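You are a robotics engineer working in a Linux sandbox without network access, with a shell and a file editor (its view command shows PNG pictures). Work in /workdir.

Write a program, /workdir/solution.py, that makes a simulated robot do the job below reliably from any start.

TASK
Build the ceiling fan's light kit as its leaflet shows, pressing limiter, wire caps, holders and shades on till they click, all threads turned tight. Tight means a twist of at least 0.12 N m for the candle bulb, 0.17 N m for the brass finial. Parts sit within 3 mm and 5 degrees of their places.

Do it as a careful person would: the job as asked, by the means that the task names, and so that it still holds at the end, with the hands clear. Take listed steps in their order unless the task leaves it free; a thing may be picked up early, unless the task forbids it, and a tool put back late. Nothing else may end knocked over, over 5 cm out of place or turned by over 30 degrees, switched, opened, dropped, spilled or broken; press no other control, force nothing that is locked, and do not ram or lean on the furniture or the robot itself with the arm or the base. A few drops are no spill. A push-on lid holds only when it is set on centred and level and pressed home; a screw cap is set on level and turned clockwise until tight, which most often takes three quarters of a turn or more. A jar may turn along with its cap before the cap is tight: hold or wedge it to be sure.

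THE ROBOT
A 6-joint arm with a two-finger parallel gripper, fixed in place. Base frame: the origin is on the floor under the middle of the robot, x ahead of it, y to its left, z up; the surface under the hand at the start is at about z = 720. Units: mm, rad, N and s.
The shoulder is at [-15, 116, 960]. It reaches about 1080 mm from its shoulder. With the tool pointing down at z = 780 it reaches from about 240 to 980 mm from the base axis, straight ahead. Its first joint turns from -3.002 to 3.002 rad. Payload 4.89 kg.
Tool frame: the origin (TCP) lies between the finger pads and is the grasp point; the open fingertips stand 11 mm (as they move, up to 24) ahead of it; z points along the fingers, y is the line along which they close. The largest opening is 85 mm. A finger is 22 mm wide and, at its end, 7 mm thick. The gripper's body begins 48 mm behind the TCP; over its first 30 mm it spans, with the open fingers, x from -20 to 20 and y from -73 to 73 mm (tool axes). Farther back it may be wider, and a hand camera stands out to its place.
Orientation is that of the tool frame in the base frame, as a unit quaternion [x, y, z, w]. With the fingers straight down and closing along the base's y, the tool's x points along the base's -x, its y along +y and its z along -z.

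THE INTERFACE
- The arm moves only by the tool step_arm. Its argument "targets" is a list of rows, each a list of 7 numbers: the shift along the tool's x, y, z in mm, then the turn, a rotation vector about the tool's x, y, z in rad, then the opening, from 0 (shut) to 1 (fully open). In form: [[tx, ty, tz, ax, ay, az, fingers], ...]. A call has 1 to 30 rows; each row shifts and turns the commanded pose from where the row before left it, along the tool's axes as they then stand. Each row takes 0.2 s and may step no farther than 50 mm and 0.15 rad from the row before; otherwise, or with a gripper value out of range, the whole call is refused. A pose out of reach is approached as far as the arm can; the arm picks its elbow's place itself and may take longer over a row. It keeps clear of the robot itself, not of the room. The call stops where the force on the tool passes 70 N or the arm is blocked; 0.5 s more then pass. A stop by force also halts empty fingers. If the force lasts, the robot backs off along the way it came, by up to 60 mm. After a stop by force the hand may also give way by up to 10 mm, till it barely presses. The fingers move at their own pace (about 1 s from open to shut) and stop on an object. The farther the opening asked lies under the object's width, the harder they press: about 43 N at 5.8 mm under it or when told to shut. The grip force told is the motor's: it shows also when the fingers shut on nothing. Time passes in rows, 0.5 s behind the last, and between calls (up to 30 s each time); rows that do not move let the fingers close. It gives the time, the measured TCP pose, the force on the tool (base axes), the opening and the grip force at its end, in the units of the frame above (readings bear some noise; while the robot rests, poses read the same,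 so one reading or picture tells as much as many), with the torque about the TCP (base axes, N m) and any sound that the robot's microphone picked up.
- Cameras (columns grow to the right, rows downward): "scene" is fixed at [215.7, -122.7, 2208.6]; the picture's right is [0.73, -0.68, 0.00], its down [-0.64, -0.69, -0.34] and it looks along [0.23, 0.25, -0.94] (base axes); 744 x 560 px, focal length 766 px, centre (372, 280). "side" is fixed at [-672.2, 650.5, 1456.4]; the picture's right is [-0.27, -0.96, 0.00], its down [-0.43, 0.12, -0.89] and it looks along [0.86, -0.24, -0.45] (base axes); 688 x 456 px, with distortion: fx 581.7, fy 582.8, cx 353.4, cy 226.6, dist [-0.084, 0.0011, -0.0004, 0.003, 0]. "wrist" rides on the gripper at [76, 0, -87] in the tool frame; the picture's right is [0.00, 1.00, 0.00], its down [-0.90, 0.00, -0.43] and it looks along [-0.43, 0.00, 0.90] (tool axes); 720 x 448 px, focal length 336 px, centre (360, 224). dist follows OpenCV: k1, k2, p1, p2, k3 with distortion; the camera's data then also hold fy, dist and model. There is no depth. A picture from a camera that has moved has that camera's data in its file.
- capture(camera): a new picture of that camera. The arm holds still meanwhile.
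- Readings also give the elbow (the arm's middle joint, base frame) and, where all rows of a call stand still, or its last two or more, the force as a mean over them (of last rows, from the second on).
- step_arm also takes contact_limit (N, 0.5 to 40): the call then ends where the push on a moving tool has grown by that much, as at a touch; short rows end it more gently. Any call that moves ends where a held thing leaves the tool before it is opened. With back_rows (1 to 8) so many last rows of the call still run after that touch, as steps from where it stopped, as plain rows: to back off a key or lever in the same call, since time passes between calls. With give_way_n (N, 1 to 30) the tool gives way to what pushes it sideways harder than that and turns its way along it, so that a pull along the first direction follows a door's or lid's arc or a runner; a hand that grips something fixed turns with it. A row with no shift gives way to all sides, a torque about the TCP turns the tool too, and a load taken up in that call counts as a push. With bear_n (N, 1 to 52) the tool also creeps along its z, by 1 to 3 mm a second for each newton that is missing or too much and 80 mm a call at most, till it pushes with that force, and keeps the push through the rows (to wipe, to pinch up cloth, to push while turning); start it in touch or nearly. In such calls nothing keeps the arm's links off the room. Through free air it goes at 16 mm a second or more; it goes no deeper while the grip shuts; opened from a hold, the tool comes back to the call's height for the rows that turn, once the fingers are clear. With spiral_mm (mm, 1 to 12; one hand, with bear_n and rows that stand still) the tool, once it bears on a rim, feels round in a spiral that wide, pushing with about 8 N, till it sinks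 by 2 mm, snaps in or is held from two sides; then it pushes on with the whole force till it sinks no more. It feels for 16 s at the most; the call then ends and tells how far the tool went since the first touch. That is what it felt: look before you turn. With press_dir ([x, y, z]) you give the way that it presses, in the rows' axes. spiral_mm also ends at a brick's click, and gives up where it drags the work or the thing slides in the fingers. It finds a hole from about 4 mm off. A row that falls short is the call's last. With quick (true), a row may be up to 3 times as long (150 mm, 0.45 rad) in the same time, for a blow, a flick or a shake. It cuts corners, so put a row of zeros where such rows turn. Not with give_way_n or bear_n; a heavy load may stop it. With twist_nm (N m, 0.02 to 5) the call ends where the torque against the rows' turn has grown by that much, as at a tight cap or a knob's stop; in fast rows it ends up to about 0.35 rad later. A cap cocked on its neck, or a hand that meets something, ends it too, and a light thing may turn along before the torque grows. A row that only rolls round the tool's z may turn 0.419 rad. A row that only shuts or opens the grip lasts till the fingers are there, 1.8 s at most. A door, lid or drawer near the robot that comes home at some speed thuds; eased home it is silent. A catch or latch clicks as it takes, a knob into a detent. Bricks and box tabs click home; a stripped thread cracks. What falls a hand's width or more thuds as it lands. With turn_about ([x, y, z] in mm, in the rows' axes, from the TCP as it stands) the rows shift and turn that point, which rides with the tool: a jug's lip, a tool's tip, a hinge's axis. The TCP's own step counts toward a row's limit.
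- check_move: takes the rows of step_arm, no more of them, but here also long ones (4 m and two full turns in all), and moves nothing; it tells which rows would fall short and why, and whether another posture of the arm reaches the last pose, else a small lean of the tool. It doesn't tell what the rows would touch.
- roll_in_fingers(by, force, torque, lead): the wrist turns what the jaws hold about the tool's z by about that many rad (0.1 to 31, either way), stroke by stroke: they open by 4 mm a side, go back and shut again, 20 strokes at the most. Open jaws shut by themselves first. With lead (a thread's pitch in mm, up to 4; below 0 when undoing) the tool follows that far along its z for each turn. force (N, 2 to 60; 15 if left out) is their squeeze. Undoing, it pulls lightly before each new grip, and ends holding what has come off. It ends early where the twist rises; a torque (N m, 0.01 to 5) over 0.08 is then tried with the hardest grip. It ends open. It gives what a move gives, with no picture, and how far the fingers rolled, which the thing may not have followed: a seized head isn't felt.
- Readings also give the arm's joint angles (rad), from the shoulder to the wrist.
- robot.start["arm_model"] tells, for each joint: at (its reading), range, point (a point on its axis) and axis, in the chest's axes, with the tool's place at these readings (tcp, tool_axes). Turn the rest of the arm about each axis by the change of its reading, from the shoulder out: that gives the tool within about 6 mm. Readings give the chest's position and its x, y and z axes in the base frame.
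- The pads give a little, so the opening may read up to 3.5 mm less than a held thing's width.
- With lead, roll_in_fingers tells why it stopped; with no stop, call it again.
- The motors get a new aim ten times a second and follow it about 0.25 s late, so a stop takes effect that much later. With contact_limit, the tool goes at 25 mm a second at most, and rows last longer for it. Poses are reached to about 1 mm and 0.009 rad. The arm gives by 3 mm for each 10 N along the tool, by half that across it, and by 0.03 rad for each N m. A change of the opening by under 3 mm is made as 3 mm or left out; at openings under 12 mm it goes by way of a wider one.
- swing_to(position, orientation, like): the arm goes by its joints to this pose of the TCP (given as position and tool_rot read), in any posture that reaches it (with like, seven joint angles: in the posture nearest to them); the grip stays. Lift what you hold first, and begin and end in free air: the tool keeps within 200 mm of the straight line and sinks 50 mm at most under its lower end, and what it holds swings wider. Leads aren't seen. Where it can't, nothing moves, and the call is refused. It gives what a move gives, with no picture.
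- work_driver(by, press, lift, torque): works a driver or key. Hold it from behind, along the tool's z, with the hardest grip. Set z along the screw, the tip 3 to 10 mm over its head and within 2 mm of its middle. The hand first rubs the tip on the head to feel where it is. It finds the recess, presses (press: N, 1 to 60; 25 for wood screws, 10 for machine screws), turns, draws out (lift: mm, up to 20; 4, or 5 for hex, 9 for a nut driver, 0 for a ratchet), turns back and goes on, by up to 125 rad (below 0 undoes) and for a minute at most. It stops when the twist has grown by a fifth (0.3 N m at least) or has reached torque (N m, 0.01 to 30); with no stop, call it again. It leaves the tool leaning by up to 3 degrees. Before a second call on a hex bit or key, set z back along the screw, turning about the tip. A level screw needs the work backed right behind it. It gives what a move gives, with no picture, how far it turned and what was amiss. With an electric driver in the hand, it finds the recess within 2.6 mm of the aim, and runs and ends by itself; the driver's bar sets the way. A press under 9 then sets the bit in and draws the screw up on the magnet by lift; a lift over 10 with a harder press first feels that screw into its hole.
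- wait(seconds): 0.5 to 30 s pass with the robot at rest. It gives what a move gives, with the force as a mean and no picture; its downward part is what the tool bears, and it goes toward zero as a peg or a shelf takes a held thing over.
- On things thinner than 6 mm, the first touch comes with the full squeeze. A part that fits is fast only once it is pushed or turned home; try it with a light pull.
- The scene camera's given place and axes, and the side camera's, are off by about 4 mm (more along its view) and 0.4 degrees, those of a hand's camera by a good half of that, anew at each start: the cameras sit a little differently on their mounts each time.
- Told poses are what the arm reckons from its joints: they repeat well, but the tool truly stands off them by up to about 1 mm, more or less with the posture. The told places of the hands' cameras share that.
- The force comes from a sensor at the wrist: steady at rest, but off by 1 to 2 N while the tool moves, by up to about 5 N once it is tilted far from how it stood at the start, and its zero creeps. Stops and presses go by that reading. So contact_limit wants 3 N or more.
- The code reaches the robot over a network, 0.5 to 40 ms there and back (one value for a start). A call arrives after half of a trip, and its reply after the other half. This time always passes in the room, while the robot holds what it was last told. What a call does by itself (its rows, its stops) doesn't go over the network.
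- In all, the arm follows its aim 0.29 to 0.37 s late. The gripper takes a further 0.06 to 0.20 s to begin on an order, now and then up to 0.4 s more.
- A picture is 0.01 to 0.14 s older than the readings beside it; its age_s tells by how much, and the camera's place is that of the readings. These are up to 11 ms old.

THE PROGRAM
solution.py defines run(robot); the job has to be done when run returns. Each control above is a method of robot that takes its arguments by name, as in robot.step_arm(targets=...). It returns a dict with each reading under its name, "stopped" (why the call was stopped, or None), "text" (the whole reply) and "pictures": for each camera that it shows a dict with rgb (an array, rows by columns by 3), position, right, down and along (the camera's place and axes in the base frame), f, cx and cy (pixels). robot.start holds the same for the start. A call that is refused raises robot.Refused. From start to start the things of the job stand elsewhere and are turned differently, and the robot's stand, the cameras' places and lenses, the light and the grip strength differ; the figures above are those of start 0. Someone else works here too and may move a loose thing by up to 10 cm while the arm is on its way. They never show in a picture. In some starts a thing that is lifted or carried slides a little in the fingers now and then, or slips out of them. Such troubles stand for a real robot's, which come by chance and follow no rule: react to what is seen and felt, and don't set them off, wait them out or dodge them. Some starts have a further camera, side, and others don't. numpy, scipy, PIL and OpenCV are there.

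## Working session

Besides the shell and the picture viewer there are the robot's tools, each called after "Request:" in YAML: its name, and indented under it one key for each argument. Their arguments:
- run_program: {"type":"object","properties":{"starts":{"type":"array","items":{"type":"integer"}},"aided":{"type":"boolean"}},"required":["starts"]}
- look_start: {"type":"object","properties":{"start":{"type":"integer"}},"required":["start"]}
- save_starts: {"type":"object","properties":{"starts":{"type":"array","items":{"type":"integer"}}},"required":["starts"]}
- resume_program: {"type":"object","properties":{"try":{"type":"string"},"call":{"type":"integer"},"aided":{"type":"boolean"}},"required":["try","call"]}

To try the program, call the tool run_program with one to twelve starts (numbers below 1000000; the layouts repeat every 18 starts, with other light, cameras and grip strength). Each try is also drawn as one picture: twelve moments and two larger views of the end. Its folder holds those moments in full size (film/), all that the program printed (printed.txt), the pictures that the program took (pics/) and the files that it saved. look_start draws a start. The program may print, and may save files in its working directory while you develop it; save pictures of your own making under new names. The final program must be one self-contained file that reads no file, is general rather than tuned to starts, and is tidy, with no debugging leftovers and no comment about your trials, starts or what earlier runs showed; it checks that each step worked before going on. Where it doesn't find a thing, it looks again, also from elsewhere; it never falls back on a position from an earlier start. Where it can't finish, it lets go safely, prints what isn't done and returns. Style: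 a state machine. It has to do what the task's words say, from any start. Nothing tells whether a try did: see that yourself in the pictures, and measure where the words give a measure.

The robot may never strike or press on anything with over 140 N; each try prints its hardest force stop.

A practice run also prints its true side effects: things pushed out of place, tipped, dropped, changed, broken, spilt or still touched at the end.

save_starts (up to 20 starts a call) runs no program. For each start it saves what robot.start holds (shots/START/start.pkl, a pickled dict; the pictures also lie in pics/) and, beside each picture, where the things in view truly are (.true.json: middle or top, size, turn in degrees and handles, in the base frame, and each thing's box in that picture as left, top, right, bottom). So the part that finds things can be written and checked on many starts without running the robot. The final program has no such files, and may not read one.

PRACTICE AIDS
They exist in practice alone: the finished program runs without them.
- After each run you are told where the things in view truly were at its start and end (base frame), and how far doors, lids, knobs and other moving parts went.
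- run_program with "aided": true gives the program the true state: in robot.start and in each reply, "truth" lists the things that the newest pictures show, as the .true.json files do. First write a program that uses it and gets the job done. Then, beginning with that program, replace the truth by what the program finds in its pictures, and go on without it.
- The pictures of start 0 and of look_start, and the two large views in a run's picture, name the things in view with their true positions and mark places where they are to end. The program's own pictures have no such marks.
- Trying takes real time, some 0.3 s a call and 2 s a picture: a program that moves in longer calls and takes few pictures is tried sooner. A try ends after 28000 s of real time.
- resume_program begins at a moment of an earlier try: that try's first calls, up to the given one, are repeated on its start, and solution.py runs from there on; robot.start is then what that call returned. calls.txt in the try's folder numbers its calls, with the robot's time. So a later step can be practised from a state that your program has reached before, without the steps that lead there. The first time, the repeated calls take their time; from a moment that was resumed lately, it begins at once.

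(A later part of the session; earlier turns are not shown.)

```bash
cd /workdir && cat src/30_vision.py src/35_search.py
```

```text
# ---------------------------------------------------------------------------------------------- vision

def camera_pose(picture):
    return frame(picture["position"], axes(picture["along"], np.array(picture["right"], float)))


class Calibration:
    """How the wrist camera sits on the tool: as the robot tells it, and the correction found in the pictures."""

    def __init__(self):
        self.told_mounts = []
        self.correction = np.eye(4)
        self.zoom = 1.0
        self.table_tint = np.zeros(2, np.float32)

    def note(self, tool, picture):
        self.told_mounts.append(inverse(tool) @ camera_pose(picture))

    @property
    def told_mount(self):
        mean = np.mean(self.told_mounts, 0)
        return frame(mean[:3, 3], axes(mean[:3, 2], mean[:3, 0]))

    @property
    def mount(self):
        return self.told_mount @ self.correction


class View:
    """A picture with the place it was taken from, and the pieces of the hand that are in its way."""

    def __init__(self, picture, calibration=None, opening=None):
        self.rgb = np.ascontiguousarray(picture["rgb"])
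        self.focal, self.centre = picture["f"], np.array([picture["cx"], picture["cy"]]) - 0.5
        if np.any(picture.get("dist", 0)):
            lens = np.array([[self.focal, 0, self.centre[0]], [0, picture["fy"], self.centre[1]], [0, 0, 1]])
            plain = np.array([[self.focal, 0, self.centre[0]], [0, self.focal, self.centre[1]], [0, 0, 1]])
            self.rgb = cv2.undistort(self.rgb, lens, np.array(picture["dist"], float), None, plain)
        self.size = np.array(self.rgb.shape[1::-1])
        self.told, self.calibration = camera_pose(picture), calibration or Calibration()
        self.hand = [] if opening is None else placed(finger_model(opening), self.tool)
        self.smooth = cv2.GaussianBlur(self.rgb.astype(np.float32), (0, 0), 0.7)
        level = cv2.blur(self.smooth.mean(2), (5, 5))[..., None] + 25
        self.slopes = [cv2.Scharr(self.smooth, -1, dx, 1 - dx, scale=1 / 32) / level for dx in (1, 0)]

    @property
    def pose(self):
        return self.told @ self.calibration.correction

    @property
    def eye(self):
        return self.pose[:3, 3]

    @property
    def f(self):
        return self.focal * self.calibration.zoom

    @property
    def tool(self):
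        return self.told @ inverse(self.calibration.told_mount)

    def project(self, points):
        local = apply(inverse(self.pose), points)
        return self.centre + self.f * local[..., :2] / np.maximum(local[..., 2:], 1)

    def rays(self, pixels):
        flat = (np.asarray(pixels, float) - self.centre) / self.f
        return np.concatenate([flat, np.ones_like(flat[..., :1])], -1) @ self.pose[:3, :3].T

    def on_level(self, pixels, z):
        rays = self.rays(pixels)
        return self.eye + rays * (z - self.eye[2]) / np.minimum(rays[..., 2:], -1e-3)

    def shows(self, points, screens=()):
        """Whether each point lies in the picture and in front of the hand and of these pieces."""
        pixels, rays = self.project(points), points - self.eye
        seen = ((pixels > 3) & (pixels < self.size - 4)).all(1)
        if seen.any():
            shares = first_hits(self.hand + list(screens), self.eye, rays[seen])
            seen[seen] = (1 - shares) * norm(rays[seen]) < 3
        return seen

    def sample(self, image, pixels):
        pixels = np.asarray(pixels, np.float32)
        return cv2.remap(image, pixels[..., 0], pixels[..., 1], cv2.INTER_LINEAR, borderMode=cv2.BORDER_REPLICATE)


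class Trace:
    """The edges of a model that one view shows, as points and tangents in the model's frame."""

    def __init__(self, view, pieces, pose, screens=(), spacing=3.5):
        self.view = view
        points, tangents = [], []
        for piece in pieces:
            if piece.traced:
                eye = apply(inverse(pose @ piece.pose), view.eye)
                on_piece, along = piece.shape.edges(eye, spacing * norm(eye - piece.shape.centre) / view.f)
                points.append(apply(piece.pose, on_piece))
                tangents.append(along @ piece.pose[:3, :3].T)
        points, tangents = np.concatenate(points), np.concatenate(tangents)
        seen = view.shows(apply(pose, points), placed(pieces, pose) + list(screens))
        self.points, self.tangents = points[seen], tangents[seen]

    def __len__(self):
        return len(self.points)

    def drawn(self, pose):
        """The pixels of the points and the normals of the edges there."""
        pixels = self.view.project(apply(pose, self.points))
        along = unit(self.view.project(apply(pose, self.points + 0.1 * self.tangents)) - pixels)
        return pixels, along[:, ::-1] * (-1, 1)

    def strengths(self, pixels, normals):
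        """How clearly the picture has an edge with this normal, for some pixels to each point."""
        dx, dy = (self.view.sample(slope, pixels) for slope in self.view.slopes)
        nx, ny = normals[:, None, None, 0], normals[:, None, None, 1]
        return norm(dx * nx + dy * ny) - 1.2 * norm(dy * nx - dx * ny)

    def match(self, pose, reach):
        """For each point: the offset along its normal to the likeliest edge, and the trust in that edge (0 to 1)."""
        pixels, normals = self.drawn(pose)
        steps = np.arange(-reach - 0.5, reach + 0.6, 0.5)
        across = pixels[:, None] + steps[:, None] * normals[:, None]
        aside = normals[:, None, ::-1] * (1, -1)
        profile = sum(self.strengths(across + k * aside, normals) for k in (-1, 0, 1)) / 3
        before, here, after = profile[:, :-2], profile[:, 1:-1], profile[:, 2:]
        trust = np.where((here >= before) & (here > after) & (here > 0), here ** 2 / (here ** 2 + 0.025 ** 2), 0)
        offsets = steps[1:-1] + 0.25 * (before - after) / np.minimum(before - 2 * here + after, -1e-6)
        best = np.arange(len(pixels)), (trust / (1 + (offsets / (0.6 * reach)) ** 2)).argmax(1)
        return np.clip(offsets[best], -reach, reach), trust[best]

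    def gradients(self, pose):
        """The points in the base frame, and how their offsets along the normals change as they move."""
        points, camera = apply(pose, self.points), self.view.pose
        local, normals = apply(inverse(camera), points), self.drawn(pose)[1]
        slope = np.column_stack([normals, -(normals * local[:, :2]).sum(1) / local[:, 2]]) * self.view.f / local[:, 2:]
        return points, slope @ camera[:3, :3].T

    def support(self, pose):
        """How many of the points lie on an edge of the picture."""
        offsets, trust = self.match(pose, 2.0)
        return (trust * np.exp(-(offsets / 0.9) ** 2)).sum()


def robust_weights(offsets, trust, reach):
    return trust / (1 + (offsets / (0.25 * reach)) ** 2)


@dataclass(eq=False)
class Fit:
    """A measured pose, the share of its edge points that the pictures bear out, and how many points there were."""
    pose: np.ndarray
    score: float
    count: int


def score_of(fit):
    return fit.score


def fit_pose(views, pieces, pose, spread, screens=(), reaches=(6, 4, 2.5, 1.5), along=np.eye(3)):
    """Moves a model onto the edges in the views. The spread says how far the given pose may be off, in shifts
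    and turns along the given axes."""
    basis = np.kron(np.eye(2), along)
    stiffness, guess, traces = basis @ np.diag(1 / np.square(spread)) @ basis.T, pose, []
    for stage, reach in enumerate(reaches):
        if stage in (0, len(reaches) - 2):
            traces = [trace for trace in (Trace(view, pieces, pose, screens) for view in views) if len(trace) > 3]
        if not traces:
            return Fit(pose, 0.0, 0)
        offsets, trust = np.concatenate([trace.match(pose, reach) for trace in traces], 1)
        points, slopes = np.concatenate([trace.gradients(pose) for trace in traces], 1)
        rows = np.hstack([slopes, np.cross(points - pose[:3, 3], slopes)])
        pull, change = stiffness @ difference(pose, guess), np.zeros(6)
        for repeat in range(4):
            weights = robust_weights(offsets - rows @ change, trust, reach * (2 if repeat == 0 else 1))
            change = np.linalg.solve(rows.T * weights @ rows + stiffness, rows.T * weights @ offsets + pull)
        pose = nudged(pose, change)
    count = sum(map(len, traces))
    return Fit(pose, sum(trace.support(pose) for trace in traces) / count, count)


def calibrate(views, pieces, pose):
    """Finds the pose of a model together with the correction of the camera, from views all round it."""
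    calibration = views[0].calibration
    stiffness = np.diag(1 / np.square([20, 20, 20, 0.003, 0.003, 0.2] + [5, 5, 8, 0.01, 0.01, 0.01] + [0.004]))
    for reach in (9, 7, 5, 4, 3, 2, 2, 1.5, 1.5):
        rows, matches = [], []
        for trace in filter(len, (Trace(view, pieces, pose) for view in views)):
            points, slopes = trace.gradients(pose)
            camera, (pixels, normals) = trace.view.pose, trace.drawn(pose)
            rows.append(np.column_stack([
                slopes, np.cross(points - pose[:3, 3], slopes),
                -slopes @ camera[:3, :3], -np.cross(points - camera[:3, 3], slopes) @ camera[:3, :3],
                (normals * (pixels - trace.view.centre)).sum(1)]))
            matches.append(trace.match(pose, reach))
        rows, (offsets, trust) = np.concatenate(rows), np.concatenate(matches, 1)
        level = np.concatenate([np.zeros(3), np.cross(pose[:3, 2], UP)])
        pull = stiffness @ np.concatenate([level, difference(calibration.correction, np.eye(4)), [1 - calibration.zoom]])
        change = np.zeros(13)
        for repeat in range(4):
            weights = 0.1 * robust_weights(offsets - rows @ change, trust, reach * (2 if repeat == 0 else 1))
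            change = np.linalg.solve(rows.T * weights @ rows + stiffness, rows.T * weights @ offsets + pull)
        pose = nudged(pose, change[:6])
        calibration.correction = calibration.correction @ frame(change[6:9], spin(change[9:12]))
        calibration.zoom *= 1 + change[12]
    return pose


# ---------------------------------------------------------------------------------------------- search

TABLE_HEIGHT = 720.0
TINTS = (("table", 0, 0), ("pale", 0.19, 0.04), ("wood", 0.41, -0.17), ("orange", 0.7, -0.55), ("brass", 0.36, -0.7),
         ("blue", -0.15, 0.5))


def chroma(rgb):
    """Red and blue against green, on a scale that does not depend on the brightness."""
    logs = np.log(rgb + 6)
    return logs[..., ::2] - logs[..., 1:2]


class Table:
    """The green table top. Its frame lies in the middle, with x along its length and y towards the back."""

    def __init__(self, view):
        red, blue = np.moveaxis(chroma(cv2.GaussianBlur(view.smooth, (0, 0), 1.3)), 2, 0)
        green = -red - blue / 2
        green = np.clip((green - np.percentile(green, 10)) * 250, 0, 255).astype(np.uint8)
        top = cv2.threshold(green, 0, 1, cv2.THRESH_OTSU)[1] > 0
        patches = ndimage.label(ndimage.binary_opening(top & (blue < np.median(blue[top]) + 0.12), np.ones((5, 5))))[0]
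        sizes = np.bincount(patches[patches > 0])
        pixels = np.argwhere(sizes[patches] > 0.15 * sizes.max())[:, ::-1]
        centre, size, angle = cv2.minAreaRect(view.on_level(pixels, TABLE_HEIGHT)[:, :2].astype(np.float32))
        back = heading((angle + 90 * (size[0] > size[1])) * DEG)
        self.pose = frame((*centre, TABLE_HEIGHT), axes(UP, np.cross(back * np.sign(back[:2] @ centre), UP)))
        self.half = np.sort(size)[::-1] / 2

    @property
    def height(self):
        return self.pose[2, 3]

    def inset(self, points):
        """How far inside the outline the points lie."""
        return (self.half - np.abs(apply(inverse(self.pose), points)[..., :2])).min(-1)

    def level(self, place):
        """The place, put flat on the table."""
        return yawed(bearing(place[:3, 0]), (*place[:2, 3], self.height))

    def tint(self, views):
        """The colour of the top as these views show it."""
        points = self.grid(20).reshape(-1, 3)
        colours = [view.sample(view.smooth, view.project(points)[None])[0][view.shows(points)] for view in views]
        return np.median(chroma(np.concatenate(colours)), 0)

    def grid(self, cell, level=0.0):
        x, y = np.meshgrid(*(np.arange(-half, half, cell) for half in self.half))
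        return apply(self.pose, np.stack([x, y, np.full_like(x, level)], -1))


class Patches:
    """The colours of a view on a coarse grid, without those that the hand and the known things account for."""

    CELL = 2

    def __init__(self, view, table):
        self.view = view
        self.pixels = np.stack(np.meshgrid(*(np.arange(0, size, self.CELL) for size in view.size)), -1)
        self.rays = view.rays(self.pixels)
        tints = chroma(view.smooth[::self.CELL, ::self.CELL]) - view.calibration.table_tint
        self.colours = norm(tints[..., None, :] - np.array([tint[1:] for tint in TINTS], np.float32)).argmin(-1)
        self.open = ~ndimage.binary_dilation(self.covered(view.hand), iterations=2)
        self.open &= (table.inset(view.on_level(self.pixels, table.height + 10)) > 0) \
            | (table.inset(view.on_level(self.pixels, table.height + 100)) > 50)
        self.steep = self.open & (unit(self.rays)[..., 2] < -np.sin(28 * DEG))
        self.free = self.steep.copy()

    def coloured(self, name):
        return self.colours == [tint[0] for tint in TINTS].index(name)

    def covered(self, pieces):
        cover = np.zeros(self.colours.shape, bool)
        for piece in pieces:
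            cells = self.view.project(corners(piece))[:, ::-1] / self.CELL
            low, high = np.clip([cells.min(0), cells.max(0) + 1], 0, cover.shape).astype(int)
            window = slice(low[0], high[0]), slice(low[1], high[1])
            hits = first_hits([piece], self.view.eye, self.rays[window].reshape(-1, 3))
            cover[window] |= np.isfinite(hits).reshape(high - low)
        return cover

    def account_for(self, pieces):
        self.free &= ~ndimage.binary_dilation(self.covered(pieces), iterations=2)

    def share(self, colour, pieces, screens):
        """How much of what should show of these pieces has this colour."""
        cells = self.covered(pieces) & self.open
        if cells.any():
            rays = self.rays[cells]
            cells[cells] = first_hits(pieces, self.view.eye, rays) < first_hits(screens, self.view.eye, rays)
        return (self.coloured(colour) & cells).sum() / max(cells.sum(), 1)

    def strange(self, colour):
        """Whether a patch of this colour is left that nothing accounts for."""
        return ndimage.binary_erosion(self.coloured(colour) & self.free, np.ones((3, 3))).sum() > 4

    def votes(self, colour, points):
        """Whether each point is seen in this colour, and whether the table is seen through it."""
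        cells = (self.view.project(points) / self.CELL).astype(np.float32)
        images = self.coloured(colour) & self.free, self.coloured("table") & self.free
        return [cv2.remap(image.astype(np.float32), cells, None, cv2.INTER_LINEAR) for image in images]


def template(pieces, level, cell):
    """Weighs the outline from above, of all that is over this level, against a band round it."""
    reach = int(norm(skin(pieces, 40)[:, :2]).max() / cell) + 6
    x, y = np.meshgrid(*[np.arange(-3 * reach, 3 * reach + 1) * cell / 3] * 2)
    rays = np.column_stack([x.ravel(), y.ravel(), np.full(x.size, -5000.0)])
    inside = ndimage.binary_fill_holes((first_hits(pieces, UP * (level + 5000), rays) < 1).reshape(x.shape))[::3, ::3]
    band = ndimage.binary_dilation(inside, iterations=4) & ~inside
    return (inside / inside.sum() - 0.5 * band / band.sum()).astype(np.float32)


def likely_places(kind, pieces, patches, table):
    """Poses on the table at which the colours in the views suggest a thing of this kind, the likeliest first."""
    cell = 6.0 if kind is LEAFLET else 3.0
    grid = table.grid(cell, kind.level)
    seen, through = np.sum([patch.votes(kind.colour, grid) for patch in patches], 0)
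    evidence = (seen - 2 * through) / (seen + 2 * through + 0.05)
    if ndimage.uniform_filter(evidence, 3).max() < 0.4:
        return []
    shape = template(placed(pieces, kind.rests[0]), kind.level, cell)
    angles, middle = np.arange(kind.steps) * 360 / kind.steps, (len(shape) // 2,) * 2
    shapes = [cv2.warpAffine(shape, cv2.getRotationMatrix2D(middle, -angle, 1), shape.shape) for angle in angles]
    scores = np.array([cv2.filter2D(evidence, -1, shape, borderType=cv2.BORDER_CONSTANT) for shape in shapes])
    best, turns = scores.max(0), angles[scores.argmax(0)] * DEG
    peaks = map(tuple, np.argwhere((best == ndimage.maximum_filter(best, 7)) & (best > 0.55)))
    return [frame(grid[peak] - UP * kind.level, table.pose[:3, :3] @ spin(UP * turns[peak]))
            for peak in sorted(peaks, key=lambda peak: -best[peak])]
```

```bash
cd /workdir && cat src/40_world.py src/50_planner.py
```

```text
# ----------------------------------------------------------------------------------------------- world

ON_TABLE = (8, 8, 0.7, 0.008, 0.008, 0.3)
LEAST_SCORE, SURE_SCORE, LEAST_SHARE = 0.34, 0.55, 0.6


@dataclass(eq=False)
class Thing:
    """A thing in one of its rests at a place on the table. The places of parts mounted on it are in its frame."""
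    kind: Kind
    place: np.ndarray
    rest: np.ndarray = field(default_factory=frame)
    parts: list = field(default_factory=list)
    seen_from: float = np.inf
    lost: bool = False

    @property
    def pose(self):
        return self.place @ self.rest

    @property
    def model(self):
        return placed(self.kind.pieces, self.rest) + [piece for part in self.parts for piece in part.pieces]

    @property
    def pieces(self):
        return placed(self.model, self.place)

    @property
    def middle(self):
        return apply(self.pose, self.kind.middle)

    @property
    def upright(self):
        return self.rest[2, 2] > 0.9

    def without(self, *parts):
        return Thing(self.kind, self.place, self.rest, [part for part in self.parts if part not in parts])

    def variants(self):
        """The thing at this place in all its rests and ways round."""
        ways = [(turn, rest) for rest in self.kind.rests
                for turn in all_round(1 if self.kind.round and abs(rest[2, 2]) > 0.9 else self.kind.ways)]
        return [Thing(self.kind, self.place @ yawed(turn), rest, self.parts) for turn, rest in ways]

    def exposure(self, view, screens):
        """The share of it that is neither hidden nor out of the picture."""
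        return view.shows(apply(self.pose, self.kind.outline), screens).mean()

    def remoteness(self, view):
        """Grows with the error that a measurement from this view may have."""
        ray = view.eye - self.middle
        return ray @ ray / max(ray[2], 1)


class World:
    """What is known of the table and the things on it."""

    def __init__(self, table):
        self.table = table
        self.things = []
        self.held = None

    def all(self, kind):
        return [thing for thing in self.things if thing.kind is kind]

    @property
    def fitter(self):
        return self.all(FITTER)[0]

    def screens(self, *without):
        return [piece for thing in self.things if not thing.lost and thing not in without for piece in thing.pieces]

    def missing(self, kind):
        """How many of this kind are nowhere known."""
        known = [thing for thing in self.things if not thing.lost] + [part for thing in self.things for part in thing.parts]
        return kind.count - sum(thing.kind is kind for thing in known + [self.held] * bool(self.held))

    def measure(self, guesses, patches, screens, thorough=False):
        """The best of these guesses at a thing, fitted to the views, or None if they bear none out."""
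        def fitted(guess, shift=0.0):
            place = shifted(self.table.level(guess.place), shift)
            return fit_pose(views, guess.model, place, ON_TABLE, screens), guess

        views = [patch.view for patch in patches]
        tries = [fitted(guess) for guess in guesses]
        if thorough and max(fit.score for fit, _ in tries) < SURE_SCORE:
            tries += [fitted(guesses[0], 4 * heading(turn)) for turn in all_round(6)]
        fit, guess = max(tries, key=lambda pair: pair[0].score + 0.03 * (pair is tries[0]))
        found = Thing(guess.kind, fit.pose, guess.rest, guess.parts, min(map(guess.remoteness, views)))
        if fit.score > LEAST_SCORE and fit.count > 12:
            share = np.mean([patch.share(found.kind.colour, found.pieces, screens) for patch in patches])
            if share > (LEAST_SHARE if fit.score < SURE_SCORE else LEAST_SHARE / 2):
                return found
        return None

    def guesses(self, kind, patches):
        """Groups of guesses at things of this kind, the likeliest first."""
        parts = [part for thing in self.all(kind) for part in thing.parts]
        places = likely_places(kind, Thing(kind, frame(), parts=parts).model, patches, self.table)
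        groups = [Thing(kind, place, parts=parts).variants() for place in places[:max(self.missing(kind), 0) + 2]]
        if kind is BULB:
            groups += [[Thing(kind, rack.place @ frame(hole), IN_RACK)] for rack in self.all(RACK) for hole in RACK_HOLES]
        return groups

    def search(self, kinds, patches, settled=(), most_views=3):
        """Looks for things in what the known ones do not account for."""
        settled = list(settled)
        for patch in patches:
            patch.free = patch.steep.copy()
            patch.account_for(self.screens())
        for kind in kinds:
            if not any(patch.strange(kind.colour) for patch in patches):
                continue
            for group in self.guesses(kind, patches):
                screens = self.screens()
                merit = {patch: group[0].exposure(patch.view, screens) ** 2 / group[0].remoteness(patch.view)
                         for patch in patches}
                best = sorted(patches, key=merit.get, reverse=True)[:most_views]
                best = [patch for patch in best if merit[patch] > 0.4 * merit[best[0]]]
                found = best and group[0].exposure(best[0].view, screens) > 0.55 and self.measure(group, best, screens)
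                if found and self.adopt(found, settled):
                    for patch in patches:
                        patch.account_for(found.pieces)

    def adopt(self, found, settled):
        """Takes a find into the world, in the place of a lost thing if there is one. A find that is one too many casts
        doubt on itself and on those near by that are not among the settled ones."""
        def away(thing):
            return norm(thing.middle - found.middle)

        others = self.all(found.kind)
        around = self.screens(*self.all(RACK)) if found.rest is IN_RACK else self.screens()
        if any(away(thing) < 10 for thing in others if not thing.lost) \
                or distances(around, apply(found.pose, found.kind.outline), 0).min() < -4:
            return False
        lost = [thing for thing in others if thing.lost]
        if self.missing(found.kind) <= 0:
            doubted = [thing for thing in others if thing not in settled and away(thing) < 160]
            for thing in doubted + [found]:
                thing.lost = True
            self.things += [found] * bool(doubted and found.kind.grip)
            return False
        if lost:
            thing = min(lost, key=away)
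            vars(thing).update(vars(found))
        else:
            thing = found
            self.things.append(thing)
        settled.append(thing)
        return True

    def review(self, view, wanted=None):
        """Checks the things that a view shows, and follows those that were moved. The wanted one is measured anew."""
        patch, settled = Patches(view, self.table), []
        for thing in self.things:
            screens = self.screens(thing)
            if thing.lost or thing.exposure(view, screens) < (0.2 if thing is wanted else 0.7):
                continue
            if thing is not wanted and thing.remoteness(view) > 650:
                continue
            doubts = thing.variants() if thing is wanted and thing.kind.grip and thing.seen_from > 260 else []
            found = self.measure([thing] + doubts, [patch], screens, thorough=thing is wanted)
            thing.lost = not found
            if found:
                settled.append(thing)
                if thing is wanted or found.seen_from < thing.seen_from or norm(found.middle - thing.middle) > 4:
                    vars(thing).update(vars(found))
        self.search([kind for kind in SEARCH_ORDER if kind.grip or self.missing(kind)], [patch], settled)
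        return patch


# --------------------------------------------------------------------------------------------- planner

AMPLE = 6.0
PLAY = 11.0
BITE = 9.0
LEAD_IN, LIFT = 35.0, 25.0
MOVED_BY = 100.0


@dataclass(eq=False)
class Grasp:
    """The pose of the tool in the frame of a part, and the part's width between the pads."""
    tool: np.ndarray
    width: float
    cost: float = 0.0

    @property
    def opening(self):
        return self.width + PLAY

    def load(self, kind):
        """Points all over the part, in the tool frame."""
        return apply(inverse(self.tool), kind.outline)


def pointing_down(azimuth, lean=0.0, roll=0.0):
    """The tool with its camera towards the azimuth, leaning so that the camera rises, and rolled sideways."""
    return spin(heading(azimuth) * roll) @ axes(-UP, heading(azimuth)) @ spin(EY * lean)


def rim_grasps():
    """Pinches of a shade's wall, one finger inside and one outside."""
    for azimuth, side in itertools.product(all_round(24), (-1, 1)):
        rotation = pointing_down(azimuth - side * np.pi / 2, roll=-side * 24 * DEG)
        tips = heading(azimuth) * 39 + UP * SHADE.grip.place
        yield Grasp(frame(tips - rotation[:, 2] * tip_ahead(SHADE.grip.width), rotation), SHADE.grip.width)


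def grasp_at(thing, width, place, rotation, cost):
    """The grasp round this place on the part's axis, raised as far as the table asks; None if that loses the part."""
    tips = apply(thing.rest, UP * place) + rotation[:, 2] * BITE
    lowest = tips[2] - 11 * abs(rotation[2, 0]) - ((width + PLAY) / 2 + 7) * abs(rotation[2, 1])
    rise = max(thing.kind.grip.floor - lowest, 0)
    if abs(rotation[2, 1]) > 0.01 and rise > BITE - 3.5:
        return None
    tool = frame(tips + UP * rise - rotation[:, 2] * tip_ahead(width), rotation)
    return Grasp(inverse(thing.rest) @ tool, width, cost)


def final_grasps(thing):
    """Ways to take a part at which it can go to its seat."""
    grip = thing.kind.grip
    if thing.kind is SHADE:
        return list(rim_grasps())
    if thing.upright:
        return [grasp_at(thing, grip.width, grip.place, pointing_down(azimuth), 0)
                for azimuth in all_round(24 if thing.kind.round else 2)]
    return [grasp_at(thing, grip.width, grip.place, pointing_down(np.pi, lean * DEG), rank)
            for rank, lean in enumerate(grip.leans)]


def shifting_grasps(thing):
    """Ways to take a part so as to put it down elsewhere."""
    grip, leans = thing.kind.grip, np.array([0, 14, -14, 27, -27, 39, 50]) * DEG
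    if thing.kind is SHADE:
        return list(rim_grasps())
    if not thing.kind.round:
        return [grasp_at(thing, 2 * np.abs(np.cross(UP, heading(azimuth))) @ thing.kind.pieces[0].shape.half, grip.place,
                         pointing_down(azimuth, lean), 7 * abs(lean)) for azimuth in all_round(4) for lean in leans]
    if thing.upright:
        return [grasp_at(thing, grip.width, grip.place, pointing_down(azimuth, lean), 7 * abs(lean))
                for azimuth in all_round(24) for lean in leans]
    found = []
    for rank, (width, place, angle) in enumerate(grip.holds):
        rolls = np.array([0] if angle else [0, 11, -11, 21, -21, 31, -31, 42, -42]) * DEG
        for azimuth, lean, roll in itertools.product(all_round(2) + angle * DEG, leans, rolls):
            rotation = pointing_down(azimuth, lean, roll)
            found.append(grasp_at(thing, width, place, rotation, 1.5 * rank + 7 * abs(lean) + 12 * abs(roll)))
    return [grasp for grasp in found if grasp]


class Planner:
    """Finds poses and paths at which the hand and the arm keep clear of the things as they are now known."""

    def __init__(self, world, start, *without):
        self.world, self.table, self.start = world, world.table, start
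        self.joints = solve_arm([start])[0][0]
        self.pieces = [piece for thing in world.things if thing not in without for piece in thing.without(*without).pieces]
        self.zones = [] if world.all(LEAFLET) else [(self.table.pose[:2, 3], np.inf, self.table.height + 275)]
        for thing in world.things:
            if thing.kind is not LEAFLET:
                box = np.concatenate([corners(piece) for piece in thing.pieces])
                radius = norm(box[:, :2] - thing.place[:2, 3]).max()
                self.zones.append((thing.place[:2, 3], radius + MOVED_BY, box[:, 2].max() + 15))

    def room(self, tools, opening, load=()):
        """By how much the hand, its load and the arm keep more than their margins at these poses, up to AMPLE."""
        tools = np.asarray(tools)
        _, possible, balls, radii = solve_arm(tools)
        if not possible.all():
            return -np.inf
        hand, margins = hand_skin(round(opening))
        grounded = np.concatenate([hand[:, 2] > tip_ahead(opening) - 25, np.ones(len(load)), np.zeros(len(radii))])
        margins = np.concatenate([margins, np.full(len(load), 4.0), radii + 12])
        body = np.concatenate([hand, np.reshape(load, (-1, 3))])
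        points = np.concatenate([body @ tools[:, :3, :3].transpose(0, 2, 1) + tools[:, None, :3, 3], balls], 1)
        x, y, z = np.moveaxis(apply(inverse(self.table.pose), points), 2, 0)
        bounds = np.minimum.reduce([self.table.half[0] + 30 - np.abs(x), self.table.half[1] - y, z + 50 * grounded])
        gaps = distances(self.pieces, points.reshape(-1, 3), np.minimum(bounds, margins + AMPLE).ravel())
        return (gaps.reshape(bounds.shape) - margins).min()

    def rise_needed(self, tool, load=()):
        """How far the hand and its load must rise to pass over all things, even over one moved meanwhile."""
        points = apply(tool, np.concatenate([hand_skin(FULL_OPENING)[0][::3], np.reshape(load, (-1, 3))]))
        heights = np.full(len(points), self.table.height + 50)
        for centre, radius, top in self.zones:
            heights[(norm(points[:, :2] - centre) < radius) & (heights < top)] = top
        return (heights - points[:, 2]).max()

    def hover(self, tool, load=()):
        """The pose over this one from which the hand can travel."""
        for pull in (0, 20, 45, 80):
            pose = shifted(tool, -pull * outward(tool))
            pose = shifted(pose, UP * max(self.rise_needed(pose, load) + 3, 15))
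            if solve_arm([pose])[1][0]:
                break
        return pose

    def way_out(self, tool, step, load=()):
        """From the tool's pose by this step, and on up to where the hand can travel."""
        near = shifted(tool, step)
        return between(tool, near, 12) + between(near, self.hover(near, load), 25)

    def access(self, tool, grasp, kind, clear=LIFT):
        """The room for the hand to take or leave a part here: empty it goes along its fingers, loaded straight up."""
        room = self.room([tool], grasp.opening)
        if room >= 0:
            room = min(room, self.room(self.way_out(tool, -tool[:3, 2] * LEAD_IN), grasp.opening))
        if room >= 0:
            room = min(room, self.room(self.way_out(tool, UP * clear, grasp.load(kind)), grasp.width))
        return room

    def effort(self, tools):
        """How awkward each pose is for the arm: far from its present joint angles or near to their limits."""
        joints, possible, _, _ = solve_arm(tools)
        slack = np.minimum(joints - JOINT_LOW, JOINT_HIGH - joints)
        effort = 0.4 * np.abs(joints - self.joints)[:, 3:].sum(1) + 8 * np.maximum(0.3 - slack, 0).sum(1)
        return np.where(possible, effort, np.inf)

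    @staticmethod
    def ranked(costs, room_of, most=1, least_room=0.0):
        """The indices of those options that have room, the best first; room is looked at only as far as needed."""
        merits = {}
        for index in np.argsort(costs, kind="stable"):
            if costs[index] == np.inf or sum(merit >= AMPLE - costs[index] for merit in merits.values()) >= most:
                break
            room = room_of(index)
            if room >= least_room:
                merits[index] = room - costs[index]
        return sorted(merits, key=merits.get, reverse=True)[:most]

    def pick_pose(self, thing, grasp):
        return self.table.level(thing.place) @ thing.rest @ grasp.tool

    def picks(self, thing, options, most, least_room=0.0):
        """The best of these grasps at which the thing can be taken."""
        tools = [self.pick_pose(thing, grasp) for grasp in options]
        costs = self.effort(tools) + [grasp.cost for grasp in options]
        best = self.ranked(costs, lambda k: self.access(tools[k], options[k], thing.kind), most, least_room)
        return [options[k] for k in best]

    def seating(self, kind, grasp, place):
        """The best pose, in the fitter's frame, in which a part so grasped can come to rest on its seat, or None.
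        The camera is to face the hub."""
        fitter = self.world.fitter.place
        poses = [yawed(turn, place + UP * kind.mount.rest) for turn in all_round(24 if kind.round else 2)]
        tools = np.array([fitter @ pose @ grasp.tool for pose in poses])
        costs = self.effort(tools) - 1.5 * tools[:, :3, 0] @ unit(fitter[:3, :3] @ place)
        best = self.ranked(costs, lambda k: self.access(tools[k], grasp, kind, kind.mount.clear))
        return poses[best[0]] if best else None

    def direct(self, thing, place, least_room):
        """A grasp at which the thing can go straight to its seat, or None."""
        return next((grasp for grasp in self.picks(thing, final_grasps(thing), 4, least_room)
                     if self.seating(thing.kind, grasp, place) is not None), None)

    def free_places(self, near):
        """Places on the table with room all round, within easy reach and not far from this point."""
        spots = self.table.grid(30).reshape(-1, 3)
        reach = norm(spots[:, :2] - SHOULDER[:2])
        spots = spots[(self.table.inset(spots) > 65) & (reach > 400) & (reach < 850)]
        gaps = np.min([distances(self.pieces, spots + UP * z, 110) for z in (10, 60, 100)], 0)
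        merits = np.where(gaps > 50, gaps - 0.12 * norm(spots - near), -np.inf)
        for _ in range(16):
            spot = spots[merits.argmax()]
            if merits.max() > -np.inf:
                yield spot
            merits[norm(spots - spot) < 55] = -np.inf

    def parking(self, thing, grasp, handy):
        """The thing at a place where it can be put down at this grasp, or None; if handy, at a place from which it
        can be taken to its seat."""
        def room_for(trial):
            room = self.access(trial.pose @ grasp.tool, grasp, thing.kind)
            if distances(self.pieces, apply(trial.pose, thing.kind.outline), 20).min() < 19:
                return -np.inf
            return room if room < 0 or not handy or self.picks(trial, final_grasps(trial)[:2], 1, 4) else -np.inf

        for spot in self.free_places(thing.middle):
            trials = [Thing(thing.kind, yawed(turn, spot), thing.rest) for turn in all_round(16)]
            costs = self.effort([trial.pose @ grasp.tool for trial in trials])
            best = self.ranked(costs, lambda k: room_for(trials[k]), least_room=3)
            if best:
                return trials[best[0]]
        return None

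    def shifting(self, thing, handy=True):
        """A grasp at which the thing can go to a better place, or None."""
        return next((grasp for grasp in self.picks(thing, shifting_grasps(thing), 3)
                     if self.parking(thing, grasp, handy)), None)

    def from_above(self, point, opening, closed, spare=0.0):
        """The best upright pose with the fingertips at this point once they have closed, and this much of the
        wrist's roll to spare either way."""
        tools = [frame(point + UP * tip_ahead(closed), pointing_down(azimuth)) for azimuth in all_round(24)]
        rolls = solve_arm(tools)[0][:, 5]
        facing = np.array(tools)[:, :3, 0] @ unit((point - self.world.fitter.place[:3, 3]) * (1, 1, 0))
        costs = np.where(np.abs(rolls) < JOINT_HIGH[5] - spare, self.effort(tools) - facing, np.inf)
        room_of = functools.cache(lambda k: self.room([tools[k]] + self.way_out(tools[k], UP * LIFT), opening))
        best = self.ranked(costs, room_of) or self.ranked(costs, room_of, least_room=-2.5)
        if not best:
            raise Setback("there is no room for the hand")
        return tools[best[0]]

    def lookout(self, target, distance, angles, mount, load):
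        """The first free pose from which the camera sees the target at one of these angles (tilt, azimuth)."""
        for tilt, azimuth in angles:
            ray = -UP * np.cos(tilt) - heading(azimuth) * np.sin(tilt)
            camera = frame(target - ray * distance, axes(ray, np.cross(heading(azimuth), UP)) @ spin(-EX * 12 * DEG))
            tool = camera @ inverse(mount)
            if self.rise_needed(tool, load) < 0 and self.room([tool], FULL_OPENING, load) >= AMPLE - 0.1:
                return tool
        return None

    def path(self, goal, opening, load=()):
        """Poses from the start to the goal: evenly in the joints, and lifted over all that is in the way; or None."""
        change = solve_arm([goal])[0][0] - self.joints
        count = int(max(np.abs(change).max() / 0.08, norm(difference(self.start, goal)[:3]) / 25)) + 2
        shares = np.arange(1, count + 1) / count
        arc = [tool_at(self.joints + change * share) for share in shares]
        bump = np.minimum(np.minimum(shares, 1 - shares) * 4, 1)
        for lift, pull in ((0, 0), (0, 60), (60, 30), (60, 120), (140, 80), (140, 200), (230, 200)):
            poses = [shifted(pose, (UP * lift - outward(pose) * pull) * share) for pose, share in zip(arc, bump)]
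            rises = ndimage.maximum_filter1d([max(self.rise_needed(pose, load), 0) for pose in poses], 5)
            poses = [shifted(pose, UP * rise) for pose, rise in zip(poses, rises)]
            keys = [self.start, shifted(self.start, UP * rises[0])] + poses + [goal]
            poses = [pose for a, b in zip(keys, keys[1:]) if norm(difference(a, b)) > 1e-3 for pose in between(a, b, 35)]
            if self.room(poses[1:] or [goal], opening, load) >= 0:
                return poses
        return None


def next_move(world, start, kind, place):
    """What to take next so that a part of this kind gets to this place on the fitter: the thing, the grasp, and where
    it goes ("seat", a "handy" place, or "aside" as it is in the way)."""
    parts = sorted((thing for thing in world.all(kind) if not thing.lost),
                   key=lambda thing: norm(thing.middle - world.fitter.middle))
    for goal, least_room in (("seat", 2.5), ("handy", 0), ("seat", 0)):
        for part in parts:
            planner = Planner(world, start, part)
            grasp = planner.direct(part, place, least_room) if goal == "seat" else planner.shifting(part)
            if grasp:
                return part, grasp, goal
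    for part in parts:
        others = [thing for thing in world.things if thing.kind.grip and thing is not part and not thing.lost]
        others = sorted(others, key=lambda thing: norm(thing.middle - part.middle))[:4]
        for count in range(1, len(others) + 1):
            if Planner(world, start, part, *others[:count]).shifting(part):
                for other in reversed(others[:count]):
                    grasp = Planner(world, start, other).shifting(other, handy=False)
                    if grasp:
                        return other, grasp, "aside"
    raise Setback(f"no {kind.name} can be taken")
```

```bash
cd /workdir && cat src/60_operator.py
```

```text
# -------------------------------------------------------------------------------------------- operator

GRIPPED = (0.3, 0.3, 0.3, 0.008, 0.005, 0.015)
SLID = (0.3, 0.5, 3, 0.03, 0.005, 0.015)
SWUNG = (1, 0.3, 3, 0.01, 0.04, 0.03)
PINCHED = (3, 1.5, 3, 0.06, 0.08, 0.05)
ON_SEAT = (0.5, 0.5, 2, 0.03, 0.03, 0.1)
PRESS_FORCES = (24, 32, 39, 45, 50)
SEAT_SEARCH = ((0, 0), (2.6, 0), (-2.6, 0), (5.2, 0), (-5.2, 0), (0, 1.8), (0, -1.8))


class Operator:
    """Looks, moves, and handles parts; every move is checked, and raises a Setback if it did not work."""

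    def __init__(self, robot):
        self.robot, self.arm, self.calibration = robot, Arm(robot), Calibration()
        self.calibration.note(self.arm.pose, robot.start["pictures"]["wrist"])
        self.world = World(Table(View(robot.start["pictures"]["scene"])))
        self.grasp = self.taken = None

    def planner(self, *without):
        return Planner(self.world, self.arm.aim, *without)

    @property
    def load(self):
        return self.grasp.load(self.world.held.kind) if self.world.held else ()

    # ---- looking

    def picture(self):
        picture = self.robot.capture(camera="wrist")["pictures"]["wrist"]
        self.calibration.note(self.arm.pose, picture)
        view = View(picture, self.calibration, self.arm.opening)
        if self.world.held:
            self.measure_grasp(view)
            view.hand += placed(self.world.held.kind.pieces, view.tool @ inverse(self.grasp.tool))
        return view

    def look(self, wanted=None):
        return self.world.review(self.picture(), wanted)

    def look_at_fitter(self):
        patch = self.look(self.world.fitter)
        if self.world.fitter.lost:
            raise Setback("the fitter is not where it was")
        return patch

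    def measure_grasp(self, view):
        """Finds how the part sits between the fingers: as it was taken, unless the picture shows that it has slid.
        The camera cannot tell whether a part that it sees from the side has swung."""
        part, tool = self.world.held, view.tool
        pieces = placed(part.kind.pieces, inverse(self.taken.tool))
        down = unit(-tool[2, :3] * (1, 0, 1))
        along = tool[:3, :3] @ axes(down, np.cross(EY, down))
        pads = placed(finger_model(self.arm.opening - 2.5), tool)
        firm, loose = (PINCHED, PINCHED) if part.kind is SHADE else (GRIPPED, SWUNG if part.upright else SLID)
        still = fit_pose([view], pieces, tool, firm, pads, (3, 2, 1.5, 1.5), along)
        starts = [tool @ frame(down * slide, spin(EY * swing))
                  for slide in (0, 4, 8) for swing in ((0, -0.15, 0.15) if part.upright else (0,))]
        slid = max((fit_pose([view], pieces, start, loose, pads, along=along) for start in starts), key=score_of)
        points = self.taken.load(part.kind)
        pixels = norm(view.project(apply(slid.pose, points)) - view.project(apply(tool, points))).mean()
        best = slid if slid.score > max(still.score + 0.15, 0.45) and slid.count > 20 and pixels > 4 else still
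        if best.score > LEAST_SCORE:
            self.grasp = Grasp(self.taken.tool @ inverse(best.pose) @ tool, self.taken.width)
        if best is slid:
            self.taken = self.grasp

    def go_to_look(self, target, distance, angles):
        """Takes the camera to where it sees the target; tells whether it can get to such a place."""
        tool = self.planner().lookout(target, distance, angles, self.calibration.mount, self.load)
        return tool is not None and self.try_travel(tool)

    # ---- moving

    def move(self, poses, rest=0, **options):
        """Follows the poses, and tells whether they were cut short by a touch."""
        stopped = self.arm.follow(poses, rest, **options)
        if self.world.held:
            if stopped:
                self.arm.follow([], rest=3)
            if self.arm.opening < max(self.grasp.width - 6, self.grasp.width / 3):
                self.give_up_load()
                raise Setback("the part slipped out of the fingers")
        return bool(stopped)

    def give_up_load(self):
        part, self.world.held = self.world.held, None
        part.place, part.lost = self.world.table.level(self.arm.pose), True
        self.world.things.append(part)

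    def run_through(self, poses, rest=1):
        def astray():
            return norm(difference(self.arm.pose, poses[-1])[:3]) > 4

        stopped = poses and self.move(poses, rest)
        if poses and not stopped and astray():
            stopped = self.move(between(self.arm.aim, poses[-1], 10), rest=3)
        if poses and (stopped or astray()):
            raise Setback("the arm did not get where it was sent")

    def try_travel(self, goal):
        """Goes to the goal over all that is in the way; tells whether there is a path to it."""
        if not self.world.held:
            self.arm.width = FULL_OPENING
        path = self.planner().path(goal, self.grasp.width if self.world.held else FULL_OPENING, self.load)
        self.run_through(path)
        return path is not None

    def travel(self, goal):
        if not self.try_travel(goal):
            raise Setback("no free path was found")

    def creep(self, goal):
        """Goes straight to the goal, feeling for anything in the way."""
        if self.move(between(self.arm.aim, goal, 10, 0.05), rest=1, contact_limit=6):
            raise Setback("something is in the way of the hand")

    def feel(self, goal, step=1.5):
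        """Goes slowly towards the goal until it touches. Returns how far short of it the tool stays."""
        way = unit(goal[:3, 3] - self.arm.aim[:3, 3])
        slow = shifted(goal, -way * min(14, norm(difference(self.arm.aim, goal)[:3])))
        self.move(between(self.arm.aim, slow, 3) + between(slow, goal, step), contact_limit=4)
        return way @ (goal[:3, 3] - self.arm.pose[:3, 3])

    def leave(self, step):
        """Goes by this step, and on up to where the hand can travel."""
        poses = self.planner().way_out(self.arm.aim, step, self.load)
        if self.move(poses, rest=1):
            self.run_through(self.planner().way_out(self.arm.aim, step / 4, self.load))

    def bear_down(self, force):
        """Pushes down with this force. Returns the pose that the tool comes to."""
        down = -self.arm.pose[2, :3]
        self.move([], rest=5, bear_n=force, press_dir=[float(value) for value in down])
        self.arm.aim = shifted(self.arm.pose, -UP * force * (0.15 + 0.15 * down[2] ** 2))
        return self.arm.pose

    def ease_off(self):
        """Stays where the tool is, but without pushing."""
        self.move(between(self.arm.aim, self.arm.pose, 5))

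    # ---- handling

    def take(self, part, grasp):
        """From just before the grasp: closes in, grips the part and lifts it."""
        tool = self.planner().pick_pose(part, grasp)
        self.arm.go(shifted(tool, -tool[:3, 2] * LEAD_IN))
        short = self.feel(tool, step=2.5)
        if short > 3.5:
            raise Setback(f"the fingers met something over the {part.kind.name}")
        if self.arm.reading["stopped"]:
            self.arm.go(shifted(self.arm.aim, UP * 1.2))
        self.arm.grip(0)
        if not max(grasp.width - 4.5, grasp.width / 2) < self.arm.opening < grasp.width + 3:
            self.arm.grip(grasp.opening)
            raise Setback(f"the fingers did not close on the {part.kind.name}")
        miss = difference(np.eye(4), inverse(tool) @ self.arm.pose) * (1, 0, 1, 0, 1, 0)
        self.grasp = self.taken = Grasp(grasp.tool @ nudged(np.eye(4), miss), grasp.width)
        self.world.things.remove(part)
        self.world.held = part
        self.leave(UP * LIFT)

    def sink(self, at_rest, mount):
        """Lowers the part until it is borne. Returns how far over this pose the tool then is."""
        for _ in range(3):
            height = self.feel(shifted(at_rest, -UP * 7)) - 7
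            if not mount.binds <= height < mount.entry - mount.rest + 4:
                break
            sunk = height - (self.bear_down(11)[2, 3] - at_rest[2, 3])
            self.ease_off()
            if sunk < 2.5:
                return height - sunk
        return height

    def lower(self, at_rest, mount):
        """Lowers the part into its seat, to this pose of the tool. Where it meets the rim, it is lifted and tried a
        little to the side. Tells whether it went in."""
        across, depth = at_rest[:3, 1], mount.entry - mount.rest
        for x, y in (shift for shift in SEAT_SEARCH if norm(shift) < mount.feels):
            goal = shifted(at_rest, np.cross(across, UP) * x + across * y)
            if x or y:
                self.run_through([shifted(self.arm.aim, UP * 4), shifted(goal, UP * (depth + 4))])
            height = self.sink(goal, mount)
            if height < mount.binds:
                return height > -5
            if abs(height - depth) > 4:
                break
        return False

    def release(self):
        self.world.held = None
        self.arm.grip(self.grasp.opening)
        self.leave(-self.arm.aim[:3, 2] * LEAD_IN)

    def press(self, clicks, lowest):
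        """Pushes down harder and harder until there have been more than so many clicks, but not on below this height
        of the tool. Tells whether there were."""
        for force in PRESS_FORCES:
            if self.arm.clicks <= clicks and self.arm.pose[2, 3] > lowest:
                self.bear_down(force)
        self.ease_off()
        return self.arm.clicks > clicks

    def run_in(self, thread, turns):
        """Screws the part between the fingers on until it bears, and tells whether it did within so many turns."""
        left = 2 * np.pi * turns
        while left > 0.5:
            reading = self.robot.roll_in_fingers(by=min(left, 4 * np.pi), force=15, torque=0.08, lead=thread.pitch)
            self.arm.take(reading, True)
            self.arm.width = self.arm.opening
            if "twist" in (reading["stopped"] or ""):
                return True
            left -= max(abs(reading["fingers rolled"]), 1.0)
        return False

    def tighten(self, thread):
        """Turns on in small steps until the twist is well over what is asked, and tells whether it got there. The hand
        bears down meanwhile, so that the fitter does not turn along."""
        zero, twists = self.robot.wait(seconds=0.5)["wrist_torque"][2], [0.0]
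        self.arm.grip(0)
        self.bear_down(15)
        while len(twists) < 15 and min(twists[-2:]) < 1.45 * thread.torque and min(twists[-5:]) < 1.2 * thread.torque:
            self.move([self.arm.aim @ yawed(0.03)])
            twists.append(self.arm.reading["wrist_torque"][2] - zero)
        self.ease_off()
        return sorted(twists)[-2] > 1.15 * thread.torque
```

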